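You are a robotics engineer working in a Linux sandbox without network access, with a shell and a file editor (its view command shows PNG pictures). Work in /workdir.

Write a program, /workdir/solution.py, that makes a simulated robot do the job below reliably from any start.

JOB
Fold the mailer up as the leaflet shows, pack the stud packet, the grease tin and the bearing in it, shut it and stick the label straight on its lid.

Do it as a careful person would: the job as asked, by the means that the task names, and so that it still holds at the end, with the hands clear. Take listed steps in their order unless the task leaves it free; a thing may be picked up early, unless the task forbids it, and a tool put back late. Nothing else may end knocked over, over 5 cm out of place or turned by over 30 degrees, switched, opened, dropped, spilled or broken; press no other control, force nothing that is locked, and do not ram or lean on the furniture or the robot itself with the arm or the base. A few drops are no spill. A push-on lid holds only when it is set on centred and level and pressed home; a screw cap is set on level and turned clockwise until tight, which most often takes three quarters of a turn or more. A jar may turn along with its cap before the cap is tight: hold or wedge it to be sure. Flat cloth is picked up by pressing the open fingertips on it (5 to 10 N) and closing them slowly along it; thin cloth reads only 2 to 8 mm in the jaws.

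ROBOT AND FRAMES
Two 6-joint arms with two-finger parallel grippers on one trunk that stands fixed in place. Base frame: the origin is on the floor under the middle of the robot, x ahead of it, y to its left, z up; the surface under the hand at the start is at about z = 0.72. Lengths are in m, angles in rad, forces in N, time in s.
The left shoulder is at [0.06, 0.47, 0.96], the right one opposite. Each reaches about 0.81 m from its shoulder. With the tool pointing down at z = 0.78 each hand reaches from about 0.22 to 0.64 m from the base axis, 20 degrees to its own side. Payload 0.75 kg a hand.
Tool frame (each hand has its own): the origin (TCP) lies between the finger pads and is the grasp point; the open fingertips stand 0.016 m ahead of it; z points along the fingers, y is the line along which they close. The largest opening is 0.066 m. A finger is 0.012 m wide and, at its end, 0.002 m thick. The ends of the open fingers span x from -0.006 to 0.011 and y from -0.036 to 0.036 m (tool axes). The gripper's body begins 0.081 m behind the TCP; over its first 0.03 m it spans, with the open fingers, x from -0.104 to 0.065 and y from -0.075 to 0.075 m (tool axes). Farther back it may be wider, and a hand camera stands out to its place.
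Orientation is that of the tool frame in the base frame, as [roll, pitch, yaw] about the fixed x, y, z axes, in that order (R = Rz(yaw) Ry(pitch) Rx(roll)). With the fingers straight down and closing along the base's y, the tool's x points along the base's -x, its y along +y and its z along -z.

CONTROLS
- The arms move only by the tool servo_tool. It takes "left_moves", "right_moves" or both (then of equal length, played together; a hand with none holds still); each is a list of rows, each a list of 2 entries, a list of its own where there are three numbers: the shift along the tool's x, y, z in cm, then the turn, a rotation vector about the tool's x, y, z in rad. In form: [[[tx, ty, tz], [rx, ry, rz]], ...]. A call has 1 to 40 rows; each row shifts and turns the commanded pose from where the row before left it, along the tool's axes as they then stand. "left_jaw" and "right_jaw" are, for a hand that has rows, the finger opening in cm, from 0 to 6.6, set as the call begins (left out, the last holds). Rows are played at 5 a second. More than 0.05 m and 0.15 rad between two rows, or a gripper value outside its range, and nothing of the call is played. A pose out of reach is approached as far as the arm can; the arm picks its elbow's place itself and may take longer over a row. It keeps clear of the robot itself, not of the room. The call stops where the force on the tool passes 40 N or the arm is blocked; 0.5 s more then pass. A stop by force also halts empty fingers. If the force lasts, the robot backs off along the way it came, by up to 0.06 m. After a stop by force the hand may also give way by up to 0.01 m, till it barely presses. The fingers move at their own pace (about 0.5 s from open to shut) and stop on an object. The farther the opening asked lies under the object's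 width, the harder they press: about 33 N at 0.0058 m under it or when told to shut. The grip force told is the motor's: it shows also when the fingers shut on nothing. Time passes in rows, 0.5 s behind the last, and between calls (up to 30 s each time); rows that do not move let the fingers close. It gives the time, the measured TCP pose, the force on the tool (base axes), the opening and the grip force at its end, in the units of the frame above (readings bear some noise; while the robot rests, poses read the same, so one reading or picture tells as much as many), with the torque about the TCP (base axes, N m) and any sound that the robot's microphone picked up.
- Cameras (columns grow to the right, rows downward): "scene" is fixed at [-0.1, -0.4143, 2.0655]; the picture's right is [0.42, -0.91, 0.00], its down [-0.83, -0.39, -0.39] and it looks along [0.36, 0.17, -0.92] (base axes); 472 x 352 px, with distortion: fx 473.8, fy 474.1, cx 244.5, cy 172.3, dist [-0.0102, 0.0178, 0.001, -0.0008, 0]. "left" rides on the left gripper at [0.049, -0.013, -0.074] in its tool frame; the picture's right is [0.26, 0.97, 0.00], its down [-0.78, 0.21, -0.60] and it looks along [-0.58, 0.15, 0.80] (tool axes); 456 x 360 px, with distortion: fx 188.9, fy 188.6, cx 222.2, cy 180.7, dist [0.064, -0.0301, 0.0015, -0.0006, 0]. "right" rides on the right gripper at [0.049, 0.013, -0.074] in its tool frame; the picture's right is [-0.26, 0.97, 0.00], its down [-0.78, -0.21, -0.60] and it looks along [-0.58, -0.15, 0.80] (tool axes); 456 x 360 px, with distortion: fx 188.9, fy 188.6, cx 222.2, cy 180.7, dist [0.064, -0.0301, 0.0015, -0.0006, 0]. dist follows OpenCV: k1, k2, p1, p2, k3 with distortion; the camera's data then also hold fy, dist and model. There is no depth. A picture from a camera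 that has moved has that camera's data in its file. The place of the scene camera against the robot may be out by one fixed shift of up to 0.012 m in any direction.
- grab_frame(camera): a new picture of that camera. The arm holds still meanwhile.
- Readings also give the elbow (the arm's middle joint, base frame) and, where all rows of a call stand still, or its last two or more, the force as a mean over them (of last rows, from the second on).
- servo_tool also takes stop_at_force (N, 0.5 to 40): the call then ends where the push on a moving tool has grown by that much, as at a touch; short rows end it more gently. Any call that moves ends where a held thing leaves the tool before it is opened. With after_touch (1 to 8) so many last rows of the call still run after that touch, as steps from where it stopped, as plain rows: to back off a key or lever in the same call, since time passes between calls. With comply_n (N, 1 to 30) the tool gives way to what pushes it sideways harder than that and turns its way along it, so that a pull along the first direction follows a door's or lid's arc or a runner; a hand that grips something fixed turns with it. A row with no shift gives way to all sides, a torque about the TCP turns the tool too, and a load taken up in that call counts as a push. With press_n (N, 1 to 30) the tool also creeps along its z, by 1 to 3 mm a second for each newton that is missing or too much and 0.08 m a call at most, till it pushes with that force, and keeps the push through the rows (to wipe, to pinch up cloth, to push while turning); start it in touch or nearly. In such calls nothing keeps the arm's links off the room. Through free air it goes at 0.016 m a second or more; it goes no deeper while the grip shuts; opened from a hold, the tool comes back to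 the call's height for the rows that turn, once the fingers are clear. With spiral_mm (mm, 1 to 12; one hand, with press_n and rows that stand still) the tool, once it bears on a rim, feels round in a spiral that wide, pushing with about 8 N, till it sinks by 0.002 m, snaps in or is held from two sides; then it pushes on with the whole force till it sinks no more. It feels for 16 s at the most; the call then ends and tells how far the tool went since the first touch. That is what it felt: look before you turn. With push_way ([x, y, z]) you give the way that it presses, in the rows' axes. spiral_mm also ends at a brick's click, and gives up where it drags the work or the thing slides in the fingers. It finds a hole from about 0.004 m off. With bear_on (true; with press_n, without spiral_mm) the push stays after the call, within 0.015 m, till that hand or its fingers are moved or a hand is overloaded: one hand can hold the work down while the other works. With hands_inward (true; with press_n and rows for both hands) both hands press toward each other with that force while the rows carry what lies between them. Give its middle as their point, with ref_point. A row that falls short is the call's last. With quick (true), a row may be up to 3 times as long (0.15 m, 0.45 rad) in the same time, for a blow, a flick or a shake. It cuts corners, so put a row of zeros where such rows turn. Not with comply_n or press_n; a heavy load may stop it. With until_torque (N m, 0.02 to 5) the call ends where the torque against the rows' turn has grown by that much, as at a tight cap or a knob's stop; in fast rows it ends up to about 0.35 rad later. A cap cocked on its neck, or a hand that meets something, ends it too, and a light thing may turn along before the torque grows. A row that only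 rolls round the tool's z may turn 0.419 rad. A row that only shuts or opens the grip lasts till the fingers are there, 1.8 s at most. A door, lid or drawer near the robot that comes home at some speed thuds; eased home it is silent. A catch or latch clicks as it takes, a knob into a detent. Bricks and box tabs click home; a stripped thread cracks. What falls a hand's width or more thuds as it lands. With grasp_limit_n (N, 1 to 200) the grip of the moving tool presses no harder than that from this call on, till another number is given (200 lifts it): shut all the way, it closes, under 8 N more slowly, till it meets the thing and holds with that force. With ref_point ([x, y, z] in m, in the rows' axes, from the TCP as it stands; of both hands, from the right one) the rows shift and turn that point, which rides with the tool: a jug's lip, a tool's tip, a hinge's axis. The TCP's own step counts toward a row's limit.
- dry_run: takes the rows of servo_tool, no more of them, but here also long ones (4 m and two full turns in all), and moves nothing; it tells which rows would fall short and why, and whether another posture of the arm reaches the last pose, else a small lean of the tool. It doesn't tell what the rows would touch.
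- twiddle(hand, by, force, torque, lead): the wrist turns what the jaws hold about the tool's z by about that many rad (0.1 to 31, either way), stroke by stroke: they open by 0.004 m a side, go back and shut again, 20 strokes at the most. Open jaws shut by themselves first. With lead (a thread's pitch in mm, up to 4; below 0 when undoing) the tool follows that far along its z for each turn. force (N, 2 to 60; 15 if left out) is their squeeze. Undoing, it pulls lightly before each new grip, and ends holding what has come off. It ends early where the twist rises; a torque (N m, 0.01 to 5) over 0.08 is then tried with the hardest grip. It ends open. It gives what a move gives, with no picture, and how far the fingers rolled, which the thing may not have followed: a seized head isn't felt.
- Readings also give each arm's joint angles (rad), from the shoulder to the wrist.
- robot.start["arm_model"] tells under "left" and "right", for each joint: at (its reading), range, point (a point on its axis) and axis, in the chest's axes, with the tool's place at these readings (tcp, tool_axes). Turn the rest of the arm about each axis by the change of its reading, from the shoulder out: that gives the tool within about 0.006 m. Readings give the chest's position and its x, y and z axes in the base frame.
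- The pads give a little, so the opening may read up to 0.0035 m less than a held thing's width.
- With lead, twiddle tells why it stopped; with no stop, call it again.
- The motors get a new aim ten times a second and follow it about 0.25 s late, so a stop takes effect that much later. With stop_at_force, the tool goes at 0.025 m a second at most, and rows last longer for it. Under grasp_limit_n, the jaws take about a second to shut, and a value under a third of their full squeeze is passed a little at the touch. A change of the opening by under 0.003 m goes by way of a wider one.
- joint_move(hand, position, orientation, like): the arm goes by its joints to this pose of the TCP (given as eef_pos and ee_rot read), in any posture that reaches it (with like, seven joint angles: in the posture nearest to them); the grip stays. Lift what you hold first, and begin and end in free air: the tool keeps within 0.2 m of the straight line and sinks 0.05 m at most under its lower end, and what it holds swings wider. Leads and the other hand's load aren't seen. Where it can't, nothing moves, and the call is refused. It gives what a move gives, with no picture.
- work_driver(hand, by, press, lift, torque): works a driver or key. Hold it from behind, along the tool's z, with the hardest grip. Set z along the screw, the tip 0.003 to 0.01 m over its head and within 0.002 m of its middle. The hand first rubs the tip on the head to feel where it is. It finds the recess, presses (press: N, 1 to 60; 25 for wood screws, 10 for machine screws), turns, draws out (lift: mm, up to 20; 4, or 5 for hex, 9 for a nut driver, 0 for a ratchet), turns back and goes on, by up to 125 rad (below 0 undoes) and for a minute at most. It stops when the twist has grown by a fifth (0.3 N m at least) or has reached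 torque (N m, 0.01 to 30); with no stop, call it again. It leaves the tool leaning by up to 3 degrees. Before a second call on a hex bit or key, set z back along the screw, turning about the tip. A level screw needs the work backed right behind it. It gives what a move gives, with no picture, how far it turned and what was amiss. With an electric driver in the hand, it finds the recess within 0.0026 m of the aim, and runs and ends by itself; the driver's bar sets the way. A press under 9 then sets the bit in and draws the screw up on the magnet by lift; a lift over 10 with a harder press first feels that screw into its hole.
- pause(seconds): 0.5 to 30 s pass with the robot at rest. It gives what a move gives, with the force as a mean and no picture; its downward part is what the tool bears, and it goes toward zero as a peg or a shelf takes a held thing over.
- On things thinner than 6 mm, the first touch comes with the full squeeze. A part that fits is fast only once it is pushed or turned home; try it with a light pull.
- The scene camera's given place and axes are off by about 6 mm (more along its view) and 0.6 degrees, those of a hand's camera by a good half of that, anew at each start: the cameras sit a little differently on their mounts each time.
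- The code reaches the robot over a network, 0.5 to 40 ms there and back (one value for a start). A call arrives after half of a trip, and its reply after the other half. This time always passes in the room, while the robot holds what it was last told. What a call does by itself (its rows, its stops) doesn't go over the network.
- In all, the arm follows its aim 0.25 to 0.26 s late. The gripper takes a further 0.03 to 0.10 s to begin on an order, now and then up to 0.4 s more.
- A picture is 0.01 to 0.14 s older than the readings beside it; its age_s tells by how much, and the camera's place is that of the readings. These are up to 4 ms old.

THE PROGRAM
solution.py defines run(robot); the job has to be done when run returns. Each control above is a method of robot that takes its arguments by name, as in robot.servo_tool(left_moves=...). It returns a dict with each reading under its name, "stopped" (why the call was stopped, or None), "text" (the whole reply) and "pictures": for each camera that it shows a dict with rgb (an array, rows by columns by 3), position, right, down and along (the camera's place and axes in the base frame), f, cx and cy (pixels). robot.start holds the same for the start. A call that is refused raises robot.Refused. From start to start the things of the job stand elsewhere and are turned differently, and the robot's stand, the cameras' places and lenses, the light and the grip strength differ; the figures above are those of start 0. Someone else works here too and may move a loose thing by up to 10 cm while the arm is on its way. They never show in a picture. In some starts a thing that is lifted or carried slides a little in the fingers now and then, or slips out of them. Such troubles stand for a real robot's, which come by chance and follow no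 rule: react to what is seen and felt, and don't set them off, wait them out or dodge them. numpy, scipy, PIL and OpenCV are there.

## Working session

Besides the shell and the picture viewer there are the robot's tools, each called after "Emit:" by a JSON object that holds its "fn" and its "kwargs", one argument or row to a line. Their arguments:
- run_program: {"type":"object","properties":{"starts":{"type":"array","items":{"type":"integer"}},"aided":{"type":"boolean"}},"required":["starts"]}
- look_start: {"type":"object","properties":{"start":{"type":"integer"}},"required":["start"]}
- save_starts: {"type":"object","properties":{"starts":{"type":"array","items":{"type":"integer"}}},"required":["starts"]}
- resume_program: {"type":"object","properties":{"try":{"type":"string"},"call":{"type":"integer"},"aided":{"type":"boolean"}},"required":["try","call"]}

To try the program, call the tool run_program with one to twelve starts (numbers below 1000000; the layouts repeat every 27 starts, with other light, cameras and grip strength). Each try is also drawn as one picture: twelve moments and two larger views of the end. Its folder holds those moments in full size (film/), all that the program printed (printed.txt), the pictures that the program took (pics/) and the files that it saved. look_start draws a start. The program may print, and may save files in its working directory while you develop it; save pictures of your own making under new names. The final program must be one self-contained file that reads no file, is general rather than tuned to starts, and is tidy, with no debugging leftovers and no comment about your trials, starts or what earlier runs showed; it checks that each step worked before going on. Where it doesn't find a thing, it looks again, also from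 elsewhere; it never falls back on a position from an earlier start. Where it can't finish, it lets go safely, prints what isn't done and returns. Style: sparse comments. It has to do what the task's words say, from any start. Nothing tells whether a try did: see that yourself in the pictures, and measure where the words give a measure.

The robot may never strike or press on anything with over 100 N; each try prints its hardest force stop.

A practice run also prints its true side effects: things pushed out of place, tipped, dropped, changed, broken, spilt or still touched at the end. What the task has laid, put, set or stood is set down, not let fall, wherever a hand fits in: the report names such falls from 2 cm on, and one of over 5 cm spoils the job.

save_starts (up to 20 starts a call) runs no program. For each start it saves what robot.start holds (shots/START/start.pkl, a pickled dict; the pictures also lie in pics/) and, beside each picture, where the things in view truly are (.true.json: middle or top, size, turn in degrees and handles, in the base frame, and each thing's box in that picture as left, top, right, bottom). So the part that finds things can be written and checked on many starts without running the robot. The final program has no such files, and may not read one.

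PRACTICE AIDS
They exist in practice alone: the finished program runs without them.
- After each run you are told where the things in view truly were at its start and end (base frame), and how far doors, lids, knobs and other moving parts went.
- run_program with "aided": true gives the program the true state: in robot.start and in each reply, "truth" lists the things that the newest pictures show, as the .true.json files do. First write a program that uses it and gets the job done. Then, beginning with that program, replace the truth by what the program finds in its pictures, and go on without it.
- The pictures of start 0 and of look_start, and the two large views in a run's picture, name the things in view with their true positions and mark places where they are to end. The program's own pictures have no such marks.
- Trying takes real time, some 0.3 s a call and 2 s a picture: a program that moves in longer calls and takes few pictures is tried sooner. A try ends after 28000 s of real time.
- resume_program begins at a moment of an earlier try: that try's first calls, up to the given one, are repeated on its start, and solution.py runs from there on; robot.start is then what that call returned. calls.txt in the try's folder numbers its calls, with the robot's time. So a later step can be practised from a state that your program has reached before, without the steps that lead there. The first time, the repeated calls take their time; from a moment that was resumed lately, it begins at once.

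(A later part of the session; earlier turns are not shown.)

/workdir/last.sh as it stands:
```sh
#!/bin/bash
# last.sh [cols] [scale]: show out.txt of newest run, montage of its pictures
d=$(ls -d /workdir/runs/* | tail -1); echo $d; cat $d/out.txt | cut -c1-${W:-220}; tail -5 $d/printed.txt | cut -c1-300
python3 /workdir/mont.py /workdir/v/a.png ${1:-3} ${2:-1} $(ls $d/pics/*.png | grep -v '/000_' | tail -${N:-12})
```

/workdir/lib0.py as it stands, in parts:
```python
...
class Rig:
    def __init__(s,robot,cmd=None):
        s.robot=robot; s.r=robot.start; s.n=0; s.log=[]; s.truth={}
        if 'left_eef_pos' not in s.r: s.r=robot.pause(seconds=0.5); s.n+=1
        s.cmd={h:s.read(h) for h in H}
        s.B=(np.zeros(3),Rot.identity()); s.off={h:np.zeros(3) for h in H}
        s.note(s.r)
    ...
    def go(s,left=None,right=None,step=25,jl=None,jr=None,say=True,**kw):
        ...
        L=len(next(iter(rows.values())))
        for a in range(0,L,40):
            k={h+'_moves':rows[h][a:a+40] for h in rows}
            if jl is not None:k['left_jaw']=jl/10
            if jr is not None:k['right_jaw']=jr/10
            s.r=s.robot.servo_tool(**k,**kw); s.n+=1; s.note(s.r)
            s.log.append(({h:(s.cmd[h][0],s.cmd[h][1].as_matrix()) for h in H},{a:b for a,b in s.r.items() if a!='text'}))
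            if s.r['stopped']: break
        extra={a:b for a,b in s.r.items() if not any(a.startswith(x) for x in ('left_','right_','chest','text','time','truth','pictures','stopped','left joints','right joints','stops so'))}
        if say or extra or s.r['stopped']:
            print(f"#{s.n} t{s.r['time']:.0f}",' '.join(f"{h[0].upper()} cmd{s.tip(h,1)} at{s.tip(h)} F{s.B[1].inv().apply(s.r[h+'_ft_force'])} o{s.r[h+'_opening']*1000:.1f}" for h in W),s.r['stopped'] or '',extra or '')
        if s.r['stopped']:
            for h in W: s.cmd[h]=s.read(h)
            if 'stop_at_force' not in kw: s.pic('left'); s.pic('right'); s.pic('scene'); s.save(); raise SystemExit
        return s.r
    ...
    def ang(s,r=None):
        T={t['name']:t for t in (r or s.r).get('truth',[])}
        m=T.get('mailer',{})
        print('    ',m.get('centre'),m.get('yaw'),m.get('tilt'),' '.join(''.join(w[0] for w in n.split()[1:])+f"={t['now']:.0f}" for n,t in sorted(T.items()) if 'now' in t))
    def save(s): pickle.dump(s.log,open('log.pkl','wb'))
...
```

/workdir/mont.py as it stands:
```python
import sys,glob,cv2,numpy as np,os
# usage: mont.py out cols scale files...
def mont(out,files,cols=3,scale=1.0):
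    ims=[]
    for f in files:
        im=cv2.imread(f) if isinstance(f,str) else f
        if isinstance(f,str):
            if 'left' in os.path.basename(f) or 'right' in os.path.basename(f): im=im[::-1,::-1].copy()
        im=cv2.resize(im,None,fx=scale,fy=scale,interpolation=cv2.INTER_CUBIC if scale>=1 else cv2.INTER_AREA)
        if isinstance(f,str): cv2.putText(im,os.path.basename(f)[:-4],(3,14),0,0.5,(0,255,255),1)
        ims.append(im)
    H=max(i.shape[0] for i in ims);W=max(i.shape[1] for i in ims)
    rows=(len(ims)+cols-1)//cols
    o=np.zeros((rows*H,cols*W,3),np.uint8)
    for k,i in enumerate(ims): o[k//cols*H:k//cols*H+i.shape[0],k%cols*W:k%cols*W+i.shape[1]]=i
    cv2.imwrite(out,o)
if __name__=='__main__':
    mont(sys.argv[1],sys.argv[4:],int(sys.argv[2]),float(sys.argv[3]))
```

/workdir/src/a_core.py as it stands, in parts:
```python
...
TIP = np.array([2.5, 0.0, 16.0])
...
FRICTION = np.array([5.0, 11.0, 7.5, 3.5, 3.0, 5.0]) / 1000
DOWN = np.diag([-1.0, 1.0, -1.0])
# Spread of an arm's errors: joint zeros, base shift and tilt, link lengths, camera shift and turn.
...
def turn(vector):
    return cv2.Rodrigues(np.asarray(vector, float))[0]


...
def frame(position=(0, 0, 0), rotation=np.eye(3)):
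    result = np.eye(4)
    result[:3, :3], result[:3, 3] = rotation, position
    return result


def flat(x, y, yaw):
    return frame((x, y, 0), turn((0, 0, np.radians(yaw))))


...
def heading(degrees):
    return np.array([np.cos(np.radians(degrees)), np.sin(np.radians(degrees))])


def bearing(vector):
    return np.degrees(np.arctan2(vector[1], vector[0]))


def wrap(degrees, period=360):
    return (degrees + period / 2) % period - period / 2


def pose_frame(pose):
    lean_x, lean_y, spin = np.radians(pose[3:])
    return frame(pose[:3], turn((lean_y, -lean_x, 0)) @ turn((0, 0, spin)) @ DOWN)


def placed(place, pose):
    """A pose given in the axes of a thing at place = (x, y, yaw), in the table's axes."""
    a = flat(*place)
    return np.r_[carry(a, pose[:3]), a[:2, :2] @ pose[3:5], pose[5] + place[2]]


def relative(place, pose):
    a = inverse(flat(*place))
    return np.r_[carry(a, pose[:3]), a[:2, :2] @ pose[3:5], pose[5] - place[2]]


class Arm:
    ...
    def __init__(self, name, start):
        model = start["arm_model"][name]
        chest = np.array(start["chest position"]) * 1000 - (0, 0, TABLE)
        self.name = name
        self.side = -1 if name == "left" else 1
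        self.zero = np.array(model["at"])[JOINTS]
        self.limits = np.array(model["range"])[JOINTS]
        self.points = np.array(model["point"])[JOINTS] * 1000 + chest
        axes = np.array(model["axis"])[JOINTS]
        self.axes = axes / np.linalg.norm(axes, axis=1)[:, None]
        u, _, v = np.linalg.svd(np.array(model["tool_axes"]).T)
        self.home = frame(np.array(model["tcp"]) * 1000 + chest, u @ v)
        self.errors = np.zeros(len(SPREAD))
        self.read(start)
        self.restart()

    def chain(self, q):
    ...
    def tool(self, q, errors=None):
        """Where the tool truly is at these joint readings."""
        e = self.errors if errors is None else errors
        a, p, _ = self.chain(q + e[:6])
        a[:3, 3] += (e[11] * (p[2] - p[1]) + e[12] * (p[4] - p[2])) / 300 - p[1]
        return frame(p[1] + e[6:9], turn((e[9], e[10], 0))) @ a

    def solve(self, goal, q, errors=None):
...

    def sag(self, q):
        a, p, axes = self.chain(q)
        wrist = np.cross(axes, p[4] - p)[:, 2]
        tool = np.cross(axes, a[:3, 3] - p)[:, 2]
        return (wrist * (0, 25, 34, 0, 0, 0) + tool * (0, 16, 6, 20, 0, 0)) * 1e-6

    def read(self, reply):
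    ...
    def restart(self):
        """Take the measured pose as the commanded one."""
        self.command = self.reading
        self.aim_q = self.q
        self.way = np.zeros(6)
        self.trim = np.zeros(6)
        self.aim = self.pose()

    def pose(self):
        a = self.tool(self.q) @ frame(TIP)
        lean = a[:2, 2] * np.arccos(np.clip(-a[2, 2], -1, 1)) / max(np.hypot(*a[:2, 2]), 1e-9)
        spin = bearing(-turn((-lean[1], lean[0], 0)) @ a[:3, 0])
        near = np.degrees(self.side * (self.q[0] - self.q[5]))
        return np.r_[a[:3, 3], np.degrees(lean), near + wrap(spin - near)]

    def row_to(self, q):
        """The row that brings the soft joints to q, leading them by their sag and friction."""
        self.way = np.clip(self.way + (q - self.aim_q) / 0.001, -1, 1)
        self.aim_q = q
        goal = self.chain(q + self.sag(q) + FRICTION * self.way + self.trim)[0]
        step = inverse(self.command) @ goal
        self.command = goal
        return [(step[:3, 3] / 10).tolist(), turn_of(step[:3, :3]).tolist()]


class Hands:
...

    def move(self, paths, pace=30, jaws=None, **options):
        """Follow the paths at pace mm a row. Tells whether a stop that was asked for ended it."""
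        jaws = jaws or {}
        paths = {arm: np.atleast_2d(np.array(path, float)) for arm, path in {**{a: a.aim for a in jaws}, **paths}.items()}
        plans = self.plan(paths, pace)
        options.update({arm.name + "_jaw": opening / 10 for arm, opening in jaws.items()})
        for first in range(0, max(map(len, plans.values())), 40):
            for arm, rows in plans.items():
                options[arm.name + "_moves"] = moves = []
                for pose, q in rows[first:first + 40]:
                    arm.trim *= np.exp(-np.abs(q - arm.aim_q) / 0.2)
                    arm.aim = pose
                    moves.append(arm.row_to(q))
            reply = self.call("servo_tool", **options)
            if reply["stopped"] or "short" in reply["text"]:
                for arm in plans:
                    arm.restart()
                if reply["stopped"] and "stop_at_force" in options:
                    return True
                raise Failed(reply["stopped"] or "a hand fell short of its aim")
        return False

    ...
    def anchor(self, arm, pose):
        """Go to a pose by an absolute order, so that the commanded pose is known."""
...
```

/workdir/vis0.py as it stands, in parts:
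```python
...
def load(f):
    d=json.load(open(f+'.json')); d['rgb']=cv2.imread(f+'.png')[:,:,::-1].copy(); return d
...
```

```bash
cd /workdir && ./last.sh 2 1
```

```text
/workdir/runs/013_start2
#1 R(91.3 172.5 18.1) e(1.0 2.2 5.5) F[ 5 -2  4] o65.5 M[-5  3  0] rbe=16 rlw=17  
#2 M[-7  1  1] rbe=16 rlw=17  
#3 M[-7  1  1] rbe=16 rlw=17  
  pic right M[-7  1  1] rbe=16 rlw=17
#5 L(-75.0 30.0 8.0) e(1.8 -0.5 2.5) F[-4 -4  1] o0.1 M[0 0 0] rbe=16 rlw=17  
#6 L(-75.0 30.0 -7.0) e(4.6 2.1 9.5) F[-5 -5 11] o0.1 M[2 2 0] rbe=16 rlw=17  
#8 R(90.6 75.0 35.0) e(3.4 3.7 -0.2) F[ 4 -1  0] o0.0 M[1 2 1] rbe=79 rlw=17  
#9 R(138.0 75.0 30.0) e(1.5 0.8 -1.8) F[0 1 2] o0.0 M[2 2 1] rbe=40 rlw=17  
#11 R(90.6 75.0 35.0) e(3.8 1.6 -0.8) F[ 2 -1 -1] o0.0 M[0 1 0] rbe=79 rlw=17  
#12 R(138.0 75.0 30.0) e(2.2 -1.2 -2.3) F[-1  0  1] o0.0 M[0 1 0] rbe=41 rlw=17  
#14 R(90.6 75.0 35.0) e(2.3 1.2 -1.2) F[ 1 -3 -1] o0.0 M[0 0 0] rbe=80 rlw=17  
#15 M[1 1 0] rbe=84 rlw=17  
#16 R(138.0 75.0 30.0) e(0.8 1.0 -0.7) F[0 1 2] o0.0 M[1 1 0] rbe=48 rlw=17  
#18 R(66.6 75.0 29.7) e(3.4 1.2 0.9) F[ 3 -3  3] o0.0 M[0 0 0] rbe=117 rlw=17  
#19 R(138.0 75.0 30.0) e(1.1 -0.8 -0.1) F[0 1 1] o0.0 M[0 0 0] rbe=59 rlw=17  
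#21 R(53.5 75.0 9.1) e(1.2 1.0 2.7) F[ 3 -3  3] o0.0 M[0 0 0] rbe=161 rlw=17  
#22 R(138.0 75.0 30.0) e(2.1 1.1 -0.5) F[-1  1  2] o0.0 M[0 0 0] rbe=82 rlw=17  
#24 R(53.0 75.0 3.5) e(0.7 0.4 2.3) F[ 4 -4  4] o0.0 M[0 0 0] rbe=172 rlw=17  
#25 M[0 0 0] rbe=172 rlw=17  
#26 R(138.0 75.0 30.0) e(2.3 0.2 -0.7) F[-1  1  2] o0.0 M[0 0 0] rbe=101 rlw=17  
  pic right M[0 0 0] rbe=101 rlw=17
```

```bash
cd /workdir
python3 - <<'E'
s=open('src/a_core.py').read()
s=s.replace('''def placed(place, pose):''','''def frame_pose(a, near):
    """The pose of a fingertip frame, with the spin that lies nearest to near."""
    lean = a[:2, 2] * np.arccos(np.clip(-a[2, 2], -1, 1)) / max(np.hypot(*a[:2, 2]), 1e-9)
    spin = bearing(-turn((-lean[1], lean[0], 0)) @ a[:3, 0])
    return np.r_[a[:3, 3], np.degrees(lean), near + wrap(spin - near)]


def swing(point, axis, degrees):
    rotation = turn(np.asarray(axis) * np.radians(degrees))
    return frame(point - rotation @ point, rotation)


def swung(pose, point, axis, degrees):
    return frame_pose(swing(point, axis, degrees) @ pose_frame(pose), pose[5])


def placed(place, pose):''')
s=s.replace('''        a = self.tool(self.q) @ frame(TIP)
        lean = a[:2, 2] * np.arccos(np.clip(-a[2, 2], -1, 1)) / max(np.hypot(*a[:2, 2]), 1e-9)
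        spin = bearing(-turn((-lean[1], lean[0], 0)) @ a[:3, 0])
        near = np.degrees(self.side * (self.q[0] - self.q[5]))
        return np.r_[a[:3, 3], np.degrees(lean), near + wrap(spin - near)]
''','''        return frame_pose(self.tool(self.q) @ frame(TIP), np.degrees(self.side * (self.q[0] - self.q[5])))
''')
open('src/a_core.py','w').write(s)
E
mkdir -p states
cat > dev0.py <<'E'
import sys,pickle,re,os; sys.path.insert(0,'/workdir/src')
from a_core import *
np.set_printoptions(suppress=True,precision=1,linewidth=200)
def f(v): return '('+' '.join(f'{x:.0f}' for x in v)+')'
KEEP=('command','aim','aim_q','way','trim')
class Dev(Hands):
    def __init__(s,robot,st):
        sys.stdout=open('out.txt','w',buffering=1); s.st=st
        if 'arm_model' not in robot.start: robot.start['arm_model']=pickle.load(open(f'/workdir/shots/{st}/start.pkl','rb'))['arm_model']
        super().__init__(robot); s.n=0; s.quiet=False; s.T={}; s.shown={}
        cal=pickle.load(open('/workdir/calx.pkl','rb'))
        for a in s.arms: a.errors=cal[st,a.name]; a.restart()
        if os.path.exists(s.key(robot.start)):
            A,s.box,s.tb,s.T,s.n=pickle.load(open(s.key(robot.start),'rb')); print('resumed at',s.n)
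            for a,d in zip(s.arms,A): a.__dict__.update(d)
        else: s.box=np.zeros(3); s.ang(robot.start); s.box=s.tb
    def key(s,r): return f"/workdir/states/{s.st}_"+'_'.join(f"{x*1e3:.0f}" for x in [*r['left_eef_pos'],*r['right_eef_pos'],r['time']/1e3])
    def call(s,control,**k):
        r=super().call(control,**k); s.n+=1; an=s.ang(r,not s.quiet)
        extra={a:b for a,b in r.items() if not a.startswith(('left_','right_','chest','text','time','truth','pictures','stopped','left joints','right joints','stops so'))}
        if not s.quiet or extra or r['stopped']:
            print(f"#{s.n}",*[f"{a.name[0].upper()}{f(relative(s.box,a.aim)[:3])} e{f((relative(s.box,a.pose())-relative(s.box,a.aim))[:3])} F{f(a.force@flat(*s.box)[:3,:3])}"+(f" o{a.opening:.0f}" if .5<a.opening<65 else '') for a in s.arms if a.name+'_moves' in k],an,r['stopped'] or '',extra or '')
        pickle.dump(([{k:getattr(a,k) for k in KEEP} for a in s.arms],s.box,s.tb,s.T,s.n),open(s.key(r),'wb'))
        return r
    def ang(s,r,show=True):
        T={t['name']:t for t in r.get('truth',[])}; m=T.get('mailer'); s.T.update(T); o=[]
        if m:
            s.tb=np.array([m['centre'][0]*1000,m['centre'][1]*1000,m['yaw']]); d=relative(s.box,np.r_[s.tb[:2],0,0,0,s.tb[2]])[[0,1,5]]
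            if np.abs(d).max()>1.5 or m['tilt']: o.append('M'+f(d)+('t%d'%m['tilt'] if m['tilt'] else ''))
        else: o.append('M?')
        for n,t in sorted(T.items()):
            if show and 'now' in t and abs(t['now']-s.shown.get(n,0))>1.5: s.shown[n]=t['now']; o.append(''.join(w[0] for w in n.split()[1:])+f"={t['now']:.0f}")
        return ' '.join(o)
    def pic(s,c):
        r=s.robot.grab_frame(camera=c); s.n+=1; print('  pic',s.n,c,s.ang(r)); return r['pictures'][c]
    def sync(s): s.box=s.tb
    def go(s,L=None,R=None,pace=30,jl=None,jr=None,**k):
        return s.move({a:[placed(s.box,p) for p in np.atleast_2d(np.array(P,float))] for a,P in ((s.left,L),(s.right,R)) if P is not None},pace,{a:j for a,j in ((s.left,jl),(s.right,jr)) if j is not None},**k)
    def one(s,a,P=None,pace=30,jaw=None,**k):
        return s.go(P,None,pace,jaw,None,**k) if a is s.left else s.go(None,P,pace,None,jaw,**k)
    def pinch(s,a,edge,az,spin,tilt=0,top=30,gap=4):
        n=np.r_[heading(az),0]; ax=np.cross(n,(0,0,1)); piv=np.r_[edge,3]+n*(gap-66)
        p0=np.r_[piv+n*33,0,0,spin]; p0=swung(p0,piv,n,tilt); p0[2]+=5*abs(np.sin(np.radians(tilt)))
        P=lambda phi,dz:swung(p0,piv+n*gap/2,ax,phi)+(0,0,dz,0,0,0)
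        s.one(a,[P(-2,60),P(-2,7)],jaw=66); s.one(a,P(-2,-6),5); s.one(a,jaw=0,grasp_limit_n=5)
        s.one(a,[P(x,-10) for x in np.linspace(0,top,8)],3); s.one(a,jaw=66,grasp_limit_n=200); s.one(a,[P(top,30),P(0,80)],15)
def arc(h,az,r,angles,O,dz=0):
    n=heading(az); O=np.array(O,float); O=np.linspace(O[0],O[-1],len(angles)) if O.ndim>1 else [O]*len(angles); r=np.linspace(np.ravel(r)[0],np.ravel(r)[-1],len(angles))
    return [np.r_[np.array(h[:2])+n*q*np.cos(np.radians(a)),1.5+q*np.sin(np.radians(a))+dz,o] for a,o,q in zip(angles,O,r)]
def guarded(fn):
    def run(robot):
        import traceback
        try: fn(robot)
        except Exception as e: print('EXC',repr(e),[(f.name,f.lineno) for f in traceback.extract_tb(e.__traceback__)])
    return run
E
cat > fake.py <<'E'
"""dry run of solution.py on an ideal robot: checks reach and row limits. usage: fake.py start [statefile-run call]"""
import sys,pickle,os,glob,numpy as np; sys.path.insert(0,'/workdir'); sys.path.insert(0,'/workdir/src')
import dev0; from dev0 import *
st=int(sys.argv[1]); N=int(sys.argv[2]) if len(sys.argv)>2 else 0; out=sys.stdout
class R: start=pickle.load(open(f'/workdir/shots/{st}/start.pkl','rb'))
import json; R.start['truth']=sum([ (lambda d:d if isinstance(d,list) else d['things'])(json.load(open(x))) for x in glob.glob(f'/workdir/shots/{st}/pics/*.true.json')],[])
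os.chdir('/tmp'); init=Dev.__init__
def ini(s,robot,st):
    init(s,robot,st); sys.stdout=out
    for x in sorted(glob.glob(f'/workdir/states/{st}_*'),key=os.path.getmtime)[::-1] if N else []:
        A,box,tb,T,n=pickle.load(open(x,'rb'))
        if n==N:
            s.box,s.tb,s.T,s.n=box,tb,T,n
            for a,d in zip(s.arms,A): a.__dict__.update(d); a.q=a.aim_q
            break
def call(s,control,**k):
    s.n+=1
    for a in s.arms:
        for t,r in k.get(a.name+'_moves',[]):
            if np.linalg.norm(t)>5 or np.linalg.norm(r)>.15: print('row too long',s.n,t,r)
        if a.name+'_moves' in k: a.q=a.aim_q
    s.reply={'stopped':None,'text':''}; return s.reply
def pic(s,c): s.n+=1
Dev.__init__,Dev.call,Dev.pic,Dev.sync=ini,call,pic,lambda s:None
import runpy; runpy.run_path('/workdir/solution.py')['run'](R); print('dry ok')
E
cat > solution.py <<'E'
import sys; sys.path.insert(0,'/workdir')
from dev0 import *
@guarded
def run(robot):
    g=Dev(robot,2); L,R=g.arms
    g.anchor(L,(300,250,200,0,0,0)); g.anchor(R,(300,-300,200,0,0,0))
    g.pic('scene'); g.quiet=True
    p=np.array(g.T['bearing']['centre'][:2])*1000
    g.move({L:[(*p,60,0,0,0),(*p,5,0,0,0)]},20,{L:66}); g.move({},jaws={L:0})
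    g.move({L:[(*p,50,0,0,0),(570,230,50,0,0,0),(570,230,6,0,0,0)]},20); g.move({},jaws={L:66}); g.move({L:[(570,230,60,0,0,0),(380,250,150,0,0,0)]})
    g.go(R=[(40,0,60,0,0,90),(40,0,12,0,0,90)],jr=66); g.go(R=(40,0,-3,0,0,90),pace=5)
    g.box=np.array([370,0,-90.]); g.go(R=(40,0,-3,0,0,90),pace=10); g.quiet=False; g.go(R=(40,0,60,0,0,90),pace=10); g.sync()
    g.pinch(R,(0,-103),-90,180,gap=8); g.sync()
    g.pinch(R,(128,168),0,90,tilt=25); g.sync()
    g.go(R=(200,100,100,-30,10,90)); g.pic('scene'); g.call('pause',seconds=.5)
E
python3 fake.py 2
```

```text
EXC Failed("the right hand can't reach [538. -96.   6.  26. -20.   5.]") [('run', 53), ('run', 14), ('pinch', 46), ('one', 40), ('go', 38), ('move', 221), ('plan', 213)]
dry ok
```

```bash
cd /workdir && sed -i 's/tilt=25/tilt=38/' solution.py && python3 fake.py 2
```

```text
EXC Failed("the right hand can't reach [538. -93.  11.  40. -25.  11.]") [('run', 53), ('run', 14), ('pinch', 46), ('one', 40), ('go', 38), ('move', 221), ('plan', 213)]
dry ok
```

Emit:
{"fn": "run_program", "kwargs": {
  "starts": [2],
  "aided": true
}}

```text
start 2: the program ran to its end; ended at 58 s after 27 calls; force stops 0; side effects: none; picture: runs/014_start2/film.png
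truly, at the start (base frame, m): mailer middle [0.304, -0.015, 0.721], turned -96.0 degrees; stud packet middle [0.252, 0.296, 0.728], turned -146.0 degrees; mailer inside top [0.308, -0.015, 0.723], turned -96.0 degrees; grease tin middle [0.475, 0.259, 0.728], turned -122.0 degrees; bearing middle [0.42, 0.137, 0.728], turned 145.0 degrees; label middle [0.411, -0.496, 0.795], turned -84.0 degrees; mailer right back ear middle [0.373, -0.131, 0.721], turned to 0.0 degrees (shut 90.0, open 0.0); mailer right lid wing middle [0.455, -0.131, 0.721], turned to 0.0 degrees (shut 90.0, open 0.0); mailer right wall top middle [0.288, -0.167, 0.721], turned to -0.0 degrees (shut 90.0, open 0.0); mailer right inner wall middle [0.284, -0.2, 0.721], turned to -0.0 degrees (shut 90.0, open 0.0); mailer right outer wall middle [0.291, -0.133, 0.721], turned to -0.0 degrees (shut 90.0, open 0.0); mailer back wall middle [0.386, -0.024, 0.721], turned to -0.0 degrees (shut 90.0, open 0.0); mailer left inner wall middle [0.324, 0.17, 0.721], turned to -0.0 degrees (shut 90.0, open 0.0); mailer lid middle [0.466, -0.032, 0.721], turned to -0.0 degrees (shut 90.0, open 0.0); mailer left wall top middle [0.321, 0.137, 0.721], turned to -0.0 degrees (shut 90.0, open 0.0); mailer right front ear middle [0.213, -0.113, 0.721], turned to -0.0 degrees (shut 90.0, open 0.0)
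truly, at the end (base frame, m): mailer middle [0.35, 0.007, 0.722], turned -89.0 degrees; stud packet middle [0.252, 0.296, 0.728], turned -146.0 degrees; mailer inside top [0.354, 0.007, 0.723], turned -89.0 degrees; grease tin middle [0.475, 0.259, 0.728], turned -122.0 degrees; bearing middle [0.569, 0.23, 0.728], turned 145.0 degrees; mailer right inner wall middle [0.352, -0.179, 0.722], turned to 0.0 degrees (shut 90.0, open 0.0); mailer right back ear middle [0.432, -0.099, 0.722], turned to 0.4 degrees (shut 90.0, open 0.0); mailer right wall top middle [0.352, -0.146, 0.722], turned to 0.0 degrees (shut 90.0, open 0.0); mailer right lid wing middle [0.513, -0.09, 0.722], turned to 2.2 degrees (shut 90.0, open 0.0); mailer right outer wall middle [0.351, -0.112, 0.722], turned to 0.0 degrees (shut 90.0, open 0.0); mailer left inner wall middle [0.347, 0.193, 0.722], turned to 0.0 degrees (shut 90.0, open 0.0); mailer left wall top middle [0.348, 0.16, 0.722], turned to 0.0 degrees (shut 90.0, open 0.0); mailer left outer wall middle [0.348, 0.126, 0.722], turned to -0.0 degrees (shut 90.0, open 0.0); mailer left back ear middle [0.429, 0.116, 0.722], turned to 0.1 degrees (shut 90.0, open 0.0); staking punch middle [0.443, 0.436, 0.757], turned -90.0 degrees; mailer right front ear middle [0.271, -0.101, 0.726], turned to 0.0 degrees (shut 90.0, open 0.0)
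truly, parts that move: mailer right back ear turns from 90 (shut) to 0 (open) degrees: 0 at the start, 0 to 0.4 on the way, 0.4 at the end; mailer right lid wing turns from 90 (shut) to 0 (open) degrees: 0 at the start, 0 to 2.2 on the way, 2.2 at the end; mailer right wall top turns from 90 (shut) to 0 (open) degrees: -0 at the start, -0 to -0 on the way, 0 at the end; mailer right inner wall turns from 90 (shut) to 0 (open) degrees: -0 at the start, -0 to -0 on the way, 0 at the end; mailer right outer wall turns from 90 (shut) to 0 (open) degrees: -0 at the start, -0 to 0.5 on the way, 0 at the end; mailer back wall turns from 90 (shut) to 0 (open) degrees: -0 at the start, -0.4 to -0 on the way, -0 at the end; mailer left inner wall turns from 90 (shut) to 0 (open) degrees: -0 at the start, -0 to -0 on the way, 0 at the end; mailer lid turns from 90 (shut) to 0 (open) degrees: -0 at the start, -0 to 0.1 on the way, 0 at the end
```

```bash
cd /workdir && ./last.sh 2 1
```

```text
/workdir/runs/014_start2
#1   
#2   
  pic 3 scene 
#12 R(40 0 60) e(1 -1 -2) F(-1 1 -4) M(2 -22 -1)  
#13 R(-0 -78 9) e(-1 -1 3) F(1 0 1)   
#14 R(-0 -78 -4) e(-1 0 4) F(7 -3 4)   
#15 R(-0 -78 -4) e(-4 -0 5) F(3 -1 5) o49 M(-2 -0 -1)  
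#16 R(-0 -74 7) e(-4 -0 8) F(4 -5 7) o47 M(-2 -0 -1) fw=12  
#17 R(-0 -74 7) e(-6 -3 11) F(5 -6 10) o65 M(-4 4 0) fw=8  
#18 R(-0 -78 83) e(-1 -1 -1) F(-6 4 -2) M(-2 5 0)  
#19 R(99 168 12) e(1 1 3) F(3 -3 1)   
#20 R(99 168 -1) e(-1 1 6) F(7 -10 10)   
#21 R(99 168 -1) e(-2 5 6) F(1 -2 4) o41 M(-5 -1 2)  
#22 R(93 168 11) e(-1 1 3) F(2 -1 2) o23 M(-5 -1 2) rlw=2  
#23 R(93 168 11) e(-2 5 11) F(1 -1 8) o65 M(-7 -1 2)  
#24 R(99 168 86) e(-1 -1 -2) F(-4 4 -2) M(-7 -3 2)  
#25 R(200 100 100) e(1 1 -0) F(-2 4 -2)   
  pic 26 scene 
#27   
```

```bash
cd /workdir && cp solution.py exp_a.py && cat > solution.py <<'E'
import sys; sys.path.insert(0,'/workdir')
from dev0 import *
@guarded
def run(robot):
    g=Dev(robot,2); L,R=g.arms; g.quiet=True; g.box=np.zeros(3); log=[]; rng=np.random.default_rng(0)
    g.anchor(L,(360,300,200,0,0,0)); g.anchor(R,(400,-280,200,0,0,0))
    for O in ((0,0,0),(25,0,90),(0,25,0)):
        a=np.r_[370,290,0,O[0],-O[1],-O[2]].astype(float); b=np.r_[400,-280,0,O].astype(float); z=np.array([0,0,1,0,0,0]); a[2]=b[2]=14 if any(O) else 0
        g.go([a+50*z,a+6*z],[b+50*z,b+6*z])
        for i in range(10):
            d=np.r_[rng.uniform(-5,5,2),-rng.uniform(5,11),rng.uniform(-4,4,3)]
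            g.go(a+d,b+d,pace=5); r=g.call('pause',seconds=.5)
            for h in g.arms: log.append((h.name,h.q,h.solve(h.command,h.q,0*SPREAD)[0],h.sag(h.q),r[h.name+'_ft_force'],r[h.name+'_ft_torque'],h.chain(h.q)))
            pickle.dump(log,open('log.pkl','wb'))
        g.go(a+50*z,b+50*z)
E
cat > fitk.py <<'E'
import pickle,sys,numpy as np
np.set_printoptions(suppress=True,precision=3,linewidth=200)
log=pickle.load(open(sys.argv[1],'rb'))
for n in ('left','right'):
    D=[];T=[]
    for name,q,c,sag,F,M,(a,p,ax) in log:
        if name!=n: continue
        D.append(c-q-sag); T.append(-(np.cross(ax,(a[:3,3]-p)/1000)@F+ax@M))
    D=np.array(D);T=np.array(T)
    for j in range(6):
        k=np.polyfit(T[:,j],D[:,j],1); print(n,j,'K',round(1/k[0],1),'off mrad',round(k[1]*1e3,1),'res',round(np.std(D[:,j]-np.polyval(k,T[:,j]))*1e3,1),'range',round(np.ptp(D[:,j])*1e3))
E
```

```text
(no output)
```

Emit:
{"fn": "run_program", "kwargs": {
  "starts": [2],
  "aided": true
}}

```text
start 2: the program ran to its end; ended at 37 s after 32 calls; force stops 1, the hardest at 56 N; side effects: none; picture: runs/015_start2/film.png
truly, at the start (base frame, m): mailer middle [0.304, -0.015, 0.721], turned -96.0 degrees; stud packet middle [0.252, 0.296, 0.728], turned -146.0 degrees; mailer inside top [0.308, -0.015, 0.723], turned -96.0 degrees; grease tin middle [0.475, 0.259, 0.728], turned -122.0 degrees; bearing middle [0.42, 0.137, 0.728], turned 145.0 degrees; label middle [0.411, -0.496, 0.795], turned -84.0 degrees; mailer right back ear middle [0.373, -0.131, 0.721], turned to 0.0 degrees (shut 90.0, open 0.0); mailer right lid wing middle [0.455, -0.131, 0.721], turned to 0.0 degrees (shut 90.0, open 0.0); mailer right wall top middle [0.288, -0.167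, 0.721], turned to -0.0 degrees (shut 90.0, open 0.0); mailer right inner wall middle [0.284, -0.2, 0.721], turned to -0.0 degrees (shut 90.0, open 0.0); mailer right outer wall middle [0.291, -0.133, 0.721], turned to -0.0 degrees (shut 90.0, open 0.0); mailer back wall middle [0.386, -0.024, 0.721], turned to -0.0 degrees (shut 90.0, open 0.0); mailer left inner wall middle [0.324, 0.17, 0.721], turned to -0.0 degrees (shut 90.0, open 0.0); mailer lid middle [0.466, -0.032, 0.721], turned to -0.0 degrees (shut 90.0, open 0.0); mailer left wall top middle [0.321, 0.137, 0.721], turned to -0.0 degrees (shut 90.0, open 0.0); mailer right front ear middle [0.213, -0.113, 0.721], turned to -0.0 degrees (shut 90.0, open 0.0)
truly, at the end (base frame, m): mailer middle [0.304, -0.015, 0.721], turned -96.0 degrees; stud packet middle [0.252, 0.296, 0.728], turned -146.0 degrees; mailer inside top [0.308, -0.015, 0.723], turned -96.0 degrees; grease tin middle [0.475, 0.259, 0.728], turned -122.0 degrees; bearing middle [0.42, 0.137, 0.728], turned 145.0 degrees; label middle [0.411, -0.496, 0.795], turned -84.0 degrees; mailer left inner wall middle [0.324, 0.17, 0.721], turned to -0.0 degrees (shut 90.0, open 0.0); mailer right inner wall middle [0.284, -0.2, 0.721], turned to -0.0 degrees (shut 90.0, open 0.0); mailer right back ear middle [0.373, -0.131, 0.721], turned to 0.0 degrees (shut 90.0, open 0.0); mailer right wall top middle [0.288, -0.167, 0.721], turned to -0.0 degrees (shut 90.0, open 0.0); mailer right lid wing middle [0.455, -0.131, 0.721], turned to 0.0 degrees (shut 90.0, open 0.0); mailer left wall top middle [0.321, 0.137, 0.721], turned to -0.0 degrees (shut 90.0, open 0.0); staking punch middle [0.443, 0.436, 0.757], turned -90.0 degrees; mailer right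 outer wall middle [0.291, -0.133, 0.721], turned to -0.0 degrees (shut 90.0, open 0.0); mailer left outer wall middle [0.317, 0.103, 0.721], turned to -0.0 degrees (shut 90.0, open 0.0); staking punch middle [0.443, 0.482, 0.757], turned -90.0 degrees
truly, parts that move: mailer right back ear turns from 90 (shut) to 0 (open) degrees: 0 at the start, 0 to 0 on the way, 0 at the end; mailer right lid wing turns from 90 (shut) to 0 (open) degrees: 0 at the start, 0 to 0 on the way, 0 at the end; mailer right wall top turns from 90 (shut) to 0 (open) degrees: -0 at the start, -0 to -0 on the way, -0 at the end; mailer right inner wall turns from 90 (shut) to 0 (open) degrees: -0 at the start, -0 to -0 on the way, -0 at the end; mailer right outer wall turns from 90 (shut) to 0 (open) degrees: -0 at the start, -0 to -0 on the way, -0 at the end; mailer back wall turns from 90 (shut) to 0 (open) degrees: -0 at the start, -0 to -0 on the way, -0 at the end; mailer left inner wall turns from 90 (shut) to 0 (open) degrees: -0 at the start, -0 to -0 on the way, -0 at the end; mailer lid turns from 90 (shut) to 0 (open) degrees: -0 at the start, -0 to -0 on the way, -0 at the end
```

```bash
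cd /workdir && cat runs/015*/out.txt; python3 fitk.py runs/015*/log.pkl
```

```text
#32 L(374 290 4) e(-4 0 9) F(-2 1 5) R(404 -280 4) e(-3 4 9) F(-5 -2 9) M(304 -15 -96) stopped in row 2 (left hand): the force on the tool passed its limit at 56 N (the readings are from after the stop); the commanded pose is now the measured one 
EXC Failed('stopped in row 2 (left hand): the force on the tool passed its limit at 56 N (the readings are from after the stop); the commanded pose is now the measured one') [('run', 53), ('run', 12), ('go', 38), ('move', 236)]
left 0 K 91.1 off mrad -0.7 res 4.2 range 21
left 1 K 253.7 off mrad 3.3 res 5.4 range 38
left 2 K 266.7 off mrad 2.6 res 4.1 range 27
left 3 K 35.9 off mrad -2.6 res 8.6 range 47
left 4 K 193.8 off mrad -5.5 res 6.2 range 30
left 5 K 14.8 off mrad -1.4 res 8.7 range 50
right 0 K 117.0 off mrad 0.6 res 4.3 range 29
right 1 K 242.1 off mrad 0.8 res 7.0 range 33
right 2 K 223.9 off mrad -0.0 res 3.8 range 28
right 3 K 67.7 off mrad 0.9 res 8.6 range 31
right 4 K 172.1 off mrad -2.4 res 6.2 range 31
right 5 K 54.7 off mrad -1.8 res 9.4 range 27
```

```bash
cd /workdir && python3 - <<'E'
s=open('src/a_core.py').read()
s=s.replace('''DOWN = np.diag''','''STIFFNESS = np.array([100, 250, 240, 50, 150, 40]) * 1000.0
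DOWN = np.diag''')
s=s.replace('''    def sag(self, q):
''','''    def sag(self, q, press=0):
        """How far the joints yield to the arm's weight, and to pressing down with so many newtons."""
''')
s=s.replace("(0, 16, 6, 20, 0, 0)) * 1e-6","(0, 16, 6, 20, 0, 0)) * 1e-6 - press * tool / STIFFNESS")
s=s.replace("        self.trim = np.zeros(6)\n","        self.trim = np.zeros(6)\n        self.press = 0\n")
s=s.replace("q + self.sag(q) + FRICTION","q + self.sag(q, self.press) + FRICTION")
s=s.replace("def move(self, paths, pace=30, jaws=None, **options):","def move(self, paths, pace=30, jaws=None, press=None, **options):")
s=s.replace("        jaws = jaws or {}\n","        jaws, press = jaws or {}, press or {}\n")
s=s.replace("{a: a.aim for a in jaws}","{a: a.aim for a in [*jaws, *press]}")
s=s.replace("        options.update({arm.name","        for arm, force in press.items():\n            arm.press = force\n        options.update({arm.name")
open('src/a_core.py','w').write(s)
s=open('dev0.py').read()
s=s.replace("'way','trim')","'way','trim','press')")
s=s.replace("jl=None,jr=None,**k):","jl=None,jr=None,pl=None,pr=None,**k):").replace("if j is not None},**k)","if j is not None},{a:j for a,j in ((s.left,pl),(s.right,pr)) if j is not None},**k)")
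s=s.replace("jaw=None,**k):","jaw=None,press=None,**k):").replace("jaw,None,**k) if","jaw,None,press,None,**k) if").replace("None,jaw,**k)","None,jaw,None,press,**k)")
s=s.replace("relative(s.box,a.aim))[:3])} F","relative(s.box,a.aim))[:5 if s.fine else 3],s.fine)} F").replace("def f(v): return '('+' '.join(f'{x:.0f}'","def f(v,d=0): return '('+' '.join(f'{x:z.{d}f}'").replace("s.quiet=False; s.T","s.quiet=False; s.fine=0; s.T")
i=s.index("        s.one(a,[P(-2,60)"); j=s.index("def arc")
s=s[:i]+'''        q=s.quiet; s.quiet=True
        s.one(a,[P(-1.7,60),P(-1.7,7)],jaw=66); s.one(a,P(-1.7,0),3); s.quiet=False; s.fine=1; s.one(a,press=12); s.fine=0; s.one(a,jaw=0,grasp_limit_n=5)
        s.one(a,[P(x,-1) for x in np.linspace(0,top,8)],3); s.quiet=True; s.one(a,jaw=66,grasp_limit_n=200); s.quiet=False; s.one(a,[P(top,30),P(0,80)],15,press=0); s.quiet=q
'''+s[j:]
open('dev0.py','w').write(s)
E
rm states/*; cat > solution.py <<'E'
import sys; sys.path.insert(0,'/workdir')
from dev0 import *
@guarded
def run(robot):
    g=Dev(robot,2); L,R=g.arms
    g.anchor(L,(300,250,200,0,0,0)); g.anchor(R,(300,-300,200,0,0,0))
    g.quiet=True
    p=np.array(g.T['bearing']['centre'][:2])*1000
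    g.move({L:[(*p,60,0,0,0),(*p,5,0,0,0)]},20,{L:66}); g.move({},jaws={L:0})
    g.move({L:[(*p,50,0,0,0),(570,230,50,0,0,0),(570,230,6,0,0,0)]},20); g.move({},jaws={L:66}); g.move({L:[(570,230,60,0,0,0),(380,330,150,0,0,0)]})
    g.pic('scene')
    def drag(to):
        g.go(R=[(40,0,60,0,0,90),(40,0,12,0,0,90)],jr=66); g.go(R=(40,0,3,0,0,90),pace=4); g.go(pr=6)
        g.box=np.array(to,float); g.go(R=(40,0,3,0,0,90),pace=10); g.quiet=False; g.go(R=(40,0,60,0,0,90),pace=10,pr=0); g.sync(); g.quiet=True
    drag((310,-50,-90))
    g.pinch(R,(128,168),0,90,tilt=15); g.sync()
    drag((375,5,-90))
    g.pinch(R,(0,-103),-90,180,gap=8); g.sync()
    g.go(R=(200,100,100,-30,10,90))
E
python3 fake.py 2
```

```text
dry ok
```

Emit:
{"fn": "run_program", "kwargs": {
  "starts": [2],
  "aided": true
}}

```text
start 2: the program ran to its end; ended at 67 s after 33 calls; force stops 0; side effects: none; picture: runs/016_start2/film.png
truly, at the start (base frame, m): mailer middle [0.304, -0.015, 0.721], turned -96.0 degrees; stud packet middle [0.252, 0.296, 0.728], turned -146.0 degrees; mailer inside top [0.308, -0.015, 0.723], turned -96.0 degrees; grease tin middle [0.475, 0.259, 0.728], turned -122.0 degrees; bearing middle [0.42, 0.137, 0.728], turned 145.0 degrees; label middle [0.411, -0.496, 0.795], turned -84.0 degrees; mailer right back ear middle [0.373, -0.131, 0.721], turned to 0.0 degrees (shut 90.0, open 0.0); mailer right lid wing middle [0.455, -0.131, 0.721], turned to 0.0 degrees (shut 90.0, open 0.0); mailer right wall top middle [0.288, -0.167, 0.721], turned to -0.0 degrees (shut 90.0, open 0.0); mailer right inner wall middle [0.284, -0.2, 0.721], turned to -0.0 degrees (shut 90.0, open 0.0); mailer right outer wall middle [0.291, -0.133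, 0.721], turned to -0.0 degrees (shut 90.0, open 0.0); mailer back wall middle [0.386, -0.024, 0.721], turned to -0.0 degrees (shut 90.0, open 0.0); mailer left inner wall middle [0.324, 0.17, 0.721], turned to -0.0 degrees (shut 90.0, open 0.0); mailer lid middle [0.466, -0.032, 0.721], turned to -0.0 degrees (shut 90.0, open 0.0); mailer left wall top middle [0.321, 0.137, 0.721], turned to -0.0 degrees (shut 90.0, open 0.0); mailer right front ear middle [0.213, -0.113, 0.721], turned to -0.0 degrees (shut 90.0, open 0.0)
truly, at the end (base frame, m): mailer middle [0.366, 0.001, 0.722], turned -92.0 degrees; stud packet middle [0.252, 0.296, 0.728], turned -146.0 degrees; mailer inside top [0.37, 0.001, 0.723], turned -92.0 degrees; grease tin middle [0.475, 0.259, 0.728], turned -122.0 degrees; bearing middle [0.571, 0.23, 0.728], turned 145.0 degrees; mailer right inner wall middle [0.358, -0.185, 0.722], turned to 0.0 degrees (shut 90.0, open 0.0); mailer right back ear middle [0.442, -0.11, 0.722], turned to 0.2 degrees (shut 90.0, open 0.0); mailer right wall top middle [0.36, -0.152, 0.722], turned to 0.0 degrees (shut 90.0, open 0.0); mailer right lid wing middle [0.524, -0.104, 0.726], turned to 12.7 degrees (shut 90.0, open 0.0); staking punch middle [0.443, 0.436, 0.757], turned -90.0 degrees; mailer right outer wall middle [0.361, -0.118, 0.722], turned to 0.2 degrees (shut 90.0, open 0.0); staking punch middle [0.443, 0.482, 0.757], turned -90.0 degrees; mailer left inner wall middle [0.373, 0.187, 0.722], turned to 0.0 degrees (shut 90.0, open 0.0); spacer bush middle [0.358, 0.5, 0.731], turned -90.0 degrees; staking punch middle [0.443, 0.528, 0.757], turned -90.0 degrees; mailer right front ear middle [0.281, -0.103, 0.722], turned to 0.0 degrees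 (shut 90.0, open 0.0)
truly, parts that move: mailer right back ear turns from 90 (shut) to 0 (open) degrees: 0 at the start, 0 to 0.2 on the way, 0.2 at the end; mailer right lid wing turns from 90 (shut) to 0 (open) degrees: 0 at the start, 0 to 36 on the way, 12.7 at the end; mailer right wall top turns from 90 (shut) to 0 (open) degrees: -0 at the start, -0 to -0 on the way, 0 at the end; mailer right inner wall turns from 90 (shut) to 0 (open) degrees: -0 at the start, -0 to -0 on the way, 0 at the end; mailer right outer wall turns from 90 (shut) to 0 (open) degrees: -0 at the start, -0 to 0.3 on the way, 0.2 at the end; mailer back wall turns from 90 (shut) to 0 (open) degrees: -0 at the start, -0.1 to 0.1 on the way, -0 at the end; mailer left inner wall turns from 90 (shut) to 0 (open) degrees: -0 at the start, -0 to -0 on the way, 0 at the end; mailer lid turns from 90 (shut) to 0 (open) degrees: -0 at the start, -0 to -0 on the way, -0 at the end
```

```bash
cd /workdir && ./last.sh 2 1
```

```text
/workdir/runs/016_start2
#1   
#2   
  pic 8 scene 
#13 R(40 0 60) e(1 0 -1) F(0 0 -2) M(-13 -3 -3)  
#16 R(99 168 3) e(1.4 2.6 -1.6 0.0 -0.1) F(5 -2 13)   
#17 R(99 168 3) e(0 3 -2) F(3 -3 14) o60   
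#18 R(94 168 19) e(0 2 0) F(3 -1 12) o56 rlw=36  
#20 R(99 168 84) e(2 0 0) F(-5 4 -2) rlw=13  
#25 R(40 0 60) e(0 -1 -2) F(0 -1 -2) M(6 -10 -3)  
#28 R(0 -78 2) e(0.5 0.1 -1.7 0.3 0.2) F(4 -2 12)   
#29 R(0 -78 2) e(0 3 -2) F(0 1 14) o59   
#30 R(0 -74 16) e(4 6 -6) F(-1 1 7) o30 M(2 -9 0)  
#32 R(0 -78 83) e(-1 -1 -1) F(-7 3 -2) M(-2 1 1)  
```

```bash
cd /workdir && cp solution.py exp_a.py && sed -n 23,27p runs/016_start2/calls.txt | cut -c1-150 && python3 - <<'E'
s=open('dev0.py').read()
s=s.replace("top=30,gap=4):","top=30,gap=4,grip=5,press=12,steps=False):").replace("press=12); s.fine","press=press); s.fine").replace("grasp_limit_n=5)","grasp_limit_n=grip)")
s=s.replace("        s.one(a,[P(x,-1) for x in np.linspace(0,top,8)],3); s.quiet=True;","        for X in np.linspace(0,top,8).reshape((8,1) if steps else (1,8)): s.one(a,[P(x,-1) for x in X],3)\n        s.quiet=True;")
open('dev0.py','w').write(s)
E
cat > solution.py <<'E'
import sys; sys.path.insert(0,'/workdir')
from dev0 import *
@guarded
def run(robot):
    g=Dev(robot,2); L,R=g.arms; g.sync()
    g.go(R=(0,-50,100,0,0,180)); g.pic('right')
    g.pinch(R,(0,-103),-90,180,gap=8,grip=11,press=20,steps=True,top=35); g.sync()
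    g.go(R=(200,100,100,-30,10,90))
E
python3 fake.py 2 25
```

```text
23 42.0 s servo_tool
24 44.3 s servo_tool
25 46.1 s servo_tool
26 49.8 s servo_tool
27 51.0 s servo_tool
EXC Failed("the right hand can't reach [302.   5.  19. -35.  -0.  90.]") [('run', 55), ('run', 7), ('pinch', 47), ('one', 40), ('go', 38), ('move', 224), ('plan', 216)]
dry ok
```

Emit:
{"fn": "resume_program", "kwargs": {
  "try": "016_start2",
  "call": 25,
  "aided": true
}}

```text
start 2: the program ran to its end; ended at 68 s after 16 calls; force stops 0; side effects: kit box is still touched; picture: runs/017_start2/film.png
truly, at the start (base frame, m): mailer middle [0.304, -0.015, 0.721], turned -96.0 degrees; stud packet middle [0.252, 0.296, 0.728], turned -146.0 degrees; mailer inside top [0.308, -0.015, 0.723], turned -96.0 degrees; grease tin middle [0.475, 0.259, 0.728], turned -122.0 degrees; bearing middle [0.42, 0.137, 0.728], turned 145.0 degrees; label middle [0.411, -0.496, 0.795], turned -84.0 degrees; mailer right back ear middle [0.373, -0.131, 0.721], turned to 0.0 degrees (shut 90.0, open 0.0); mailer right lid wing middle [0.455, -0.131, 0.721], turned to 0.0 degrees (shut 90.0, open 0.0); mailer right wall top middle [0.288, -0.167, 0.721], turned to -0.0 degrees (shut 90.0, open 0.0); mailer right inner wall middle [0.284, -0.2, 0.721], turned to -0.0 degrees (shut 90.0, open 0.0); mailer right outer wall middle [0.291, -0.133, 0.721], turned to -0.0 degrees (shut 90.0, open 0.0); mailer back wall middle [0.386, -0.024, 0.721], turned to -0.0 degrees (shut 90.0, open 0.0); mailer left inner wall middle [0.324, 0.17, 0.721], turned to -0.0 degrees (shut 90.0, open 0.0); mailer lid middle [0.466, -0.032, 0.721], turned to -0.0 degrees (shut 90.0, open 0.0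); mailer left wall top middle [0.321, 0.137, 0.721], turned to -0.0 degrees (shut 90.0, open 0.0); mailer right front ear middle [0.213, -0.113, 0.721], turned to -0.0 degrees (shut 90.0, open 0.0)
truly, at the end (base frame, m): mailer middle [0.36, -0.001, 0.721], turned -93.0 degrees; stud packet middle [0.252, 0.296, 0.728], turned -146.0 degrees; mailer inside top [0.364, -0.001, 0.723], turned -93.0 degrees; grease tin middle [0.475, 0.259, 0.728], turned -122.0 degrees; bearing middle [0.571, 0.23, 0.728], turned 145.0 degrees; label middle [0.411, -0.496, 0.795], turned -84.0 degrees; mailer front wall middle [0.279, 0.003, 0.722], turned to 0.5 degrees (shut 90.0, open 0.0); mailer left front ear middle [0.285, 0.11, 0.722], turned to 0.4 degrees (shut 90.0, open 0.0); mailer right front ear middle [0.275, -0.105, 0.722], turned to 0.2 degrees (shut 90.0, open 0.0); mailer left outer wall middle [0.366, 0.118, 0.722], turned to 0.1 degrees (shut 90.0, open 0.0); mailer right outer wall middle [0.355, -0.12, 0.722], turned to 0.5 degrees (shut 90.0, open 0.0); mailer back wall middle [0.442, -0.005, 0.722], turned to 0.1 degrees (shut 90.0, open 0.0); mailer left wall top middle [0.367, 0.152, 0.722], turned to 0.1 degrees (shut 90.0, open 0.0); mailer right wall top middle [0.353, -0.154, 0.722], turned to -0.1 degrees (shut 90.0, open 0.0); staking punch middle [0.443, 0.436, 0.757], turned -90.0 degrees; mailer left back ear middle [0.446, 0.103, 0.722], turned to 0.2 degrees (shut 90.0, open 0.0)
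truly, parts that move: mailer right back ear turns from 90 (shut) to 0 (open) degrees: 0 at the start, 0 to 0.2 on the way, 0.2 at the end; mailer right lid wing turns from 90 (shut) to 0 (open) degrees: 0 at the start, 0 to 36 on the way, 12.7 at the end; mailer right wall top turns from 90 (shut) to 0 (open) degrees: -0 at the start, -0.1 to -0 on the way, -0.1 at the end; mailer right inner wall turns from 90 (shut) to 0 (open) degrees: -0 at the start, -0 to -0 on the way, 0 at the end; mailer right outer wall turns from 90 (shut) to 0 (open) degrees: -0 at the start, -0 to 0.5 on the way, 0.5 at the end; mailer back wall turns from 90 (shut) to 0 (open) degrees: -0 at the start, -0.1 to 0.1 on the way, 0.1 at the end; mailer left inner wall turns from 90 (shut) to 0 (open) degrees: -0 at the start, -0 to -0 on the way, -0 at the end; mailer lid turns from 90 (shut) to 0 (open) degrees: -0 at the start, -0 to -0 on the way, -0 at the end
```

```bash
cd /workdir && ./last.sh 2 1
```

```text
/workdir/runs/017_start2
resumed at 25
#26 R(0 -50 100) e(1 1 -2) F(-1 2 -3)   
  pic 27 right 
#30 R(0 -78 2) e(1.0 -0.1 -2.1 0.3 0.2) F(5 -3 22)   
#31 R(0 -78 2) e(1 3 -2) F(5 -3 21) o59   
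#32 R(0 -78 2) e(1 3 -1) F(3 -1 21) o58 fw=2  
#33 R(0 -78 5) e(0 3 -1) F(3 -2 20) o58 fw=8  
#34 R(0 -78 7) e(2 11 -3) F(-3 4 15) o31 M(1 -5 0) fw=0  
#35 R(0 -77 10) e(4 11 -5) F(0 2 16) o20 M(3 -10 0)  
#36 R(0 -76 12) e(7 10 -10) F(-1 2 12) M(5 -19 0)  
#37 R(0 -75 14) e(8 8 -12) F(1 0 12) M(6 -21 0)  
#38 R(0 -74 16) e(8 6 -14) F(2 0 10) M(7 -21 0)  
#39 R(0 -73 19) e(11 4 -16) F(4 -1 10) M(9 -23 1)  
EXC Refused('row 1 steps farther than a row can; nothing moved') [('run', 55), ('run', 7), ('pinch', 48), ('one', 40), ('go', 38), ('move', 235), ('call', 19), ('call', 201), ('call', 67), ('_answer', 53)]
```

```bash
cd /workdir && python3 - <<'E'
s=open('dev0.py').read()
s=s.replace("steps=False):","steps=False,l0=-2.4):").replace("P(-1.7,","P(l0,")
open('dev0.py','w').write(s)
E
cat > solution.py <<'E'
import sys; sys.path.insert(0,'/workdir')
from dev0 import *
@guarded
def run(robot):
    g=Dev(robot,2); L,R=g.arms; g.sync()
    g.go((-110,-95,45,50,0,90),(0,-50,100,0,0,180)); g.pic('left')
    g.pinch(R,(30,-111.5),-90,180,gap=2.5,grip=11,press=20,steps=True,top=28); g.sync()
    g.go(R=(200,100,100,-30,10,90))
E
sed -i "s/        for X in np.linspace(0,top,8)/        if steps: s.pic('left'); s.pic('right')\n&/" dev0.py; python3 fake.py 2 25
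```

```text
dry ok
```

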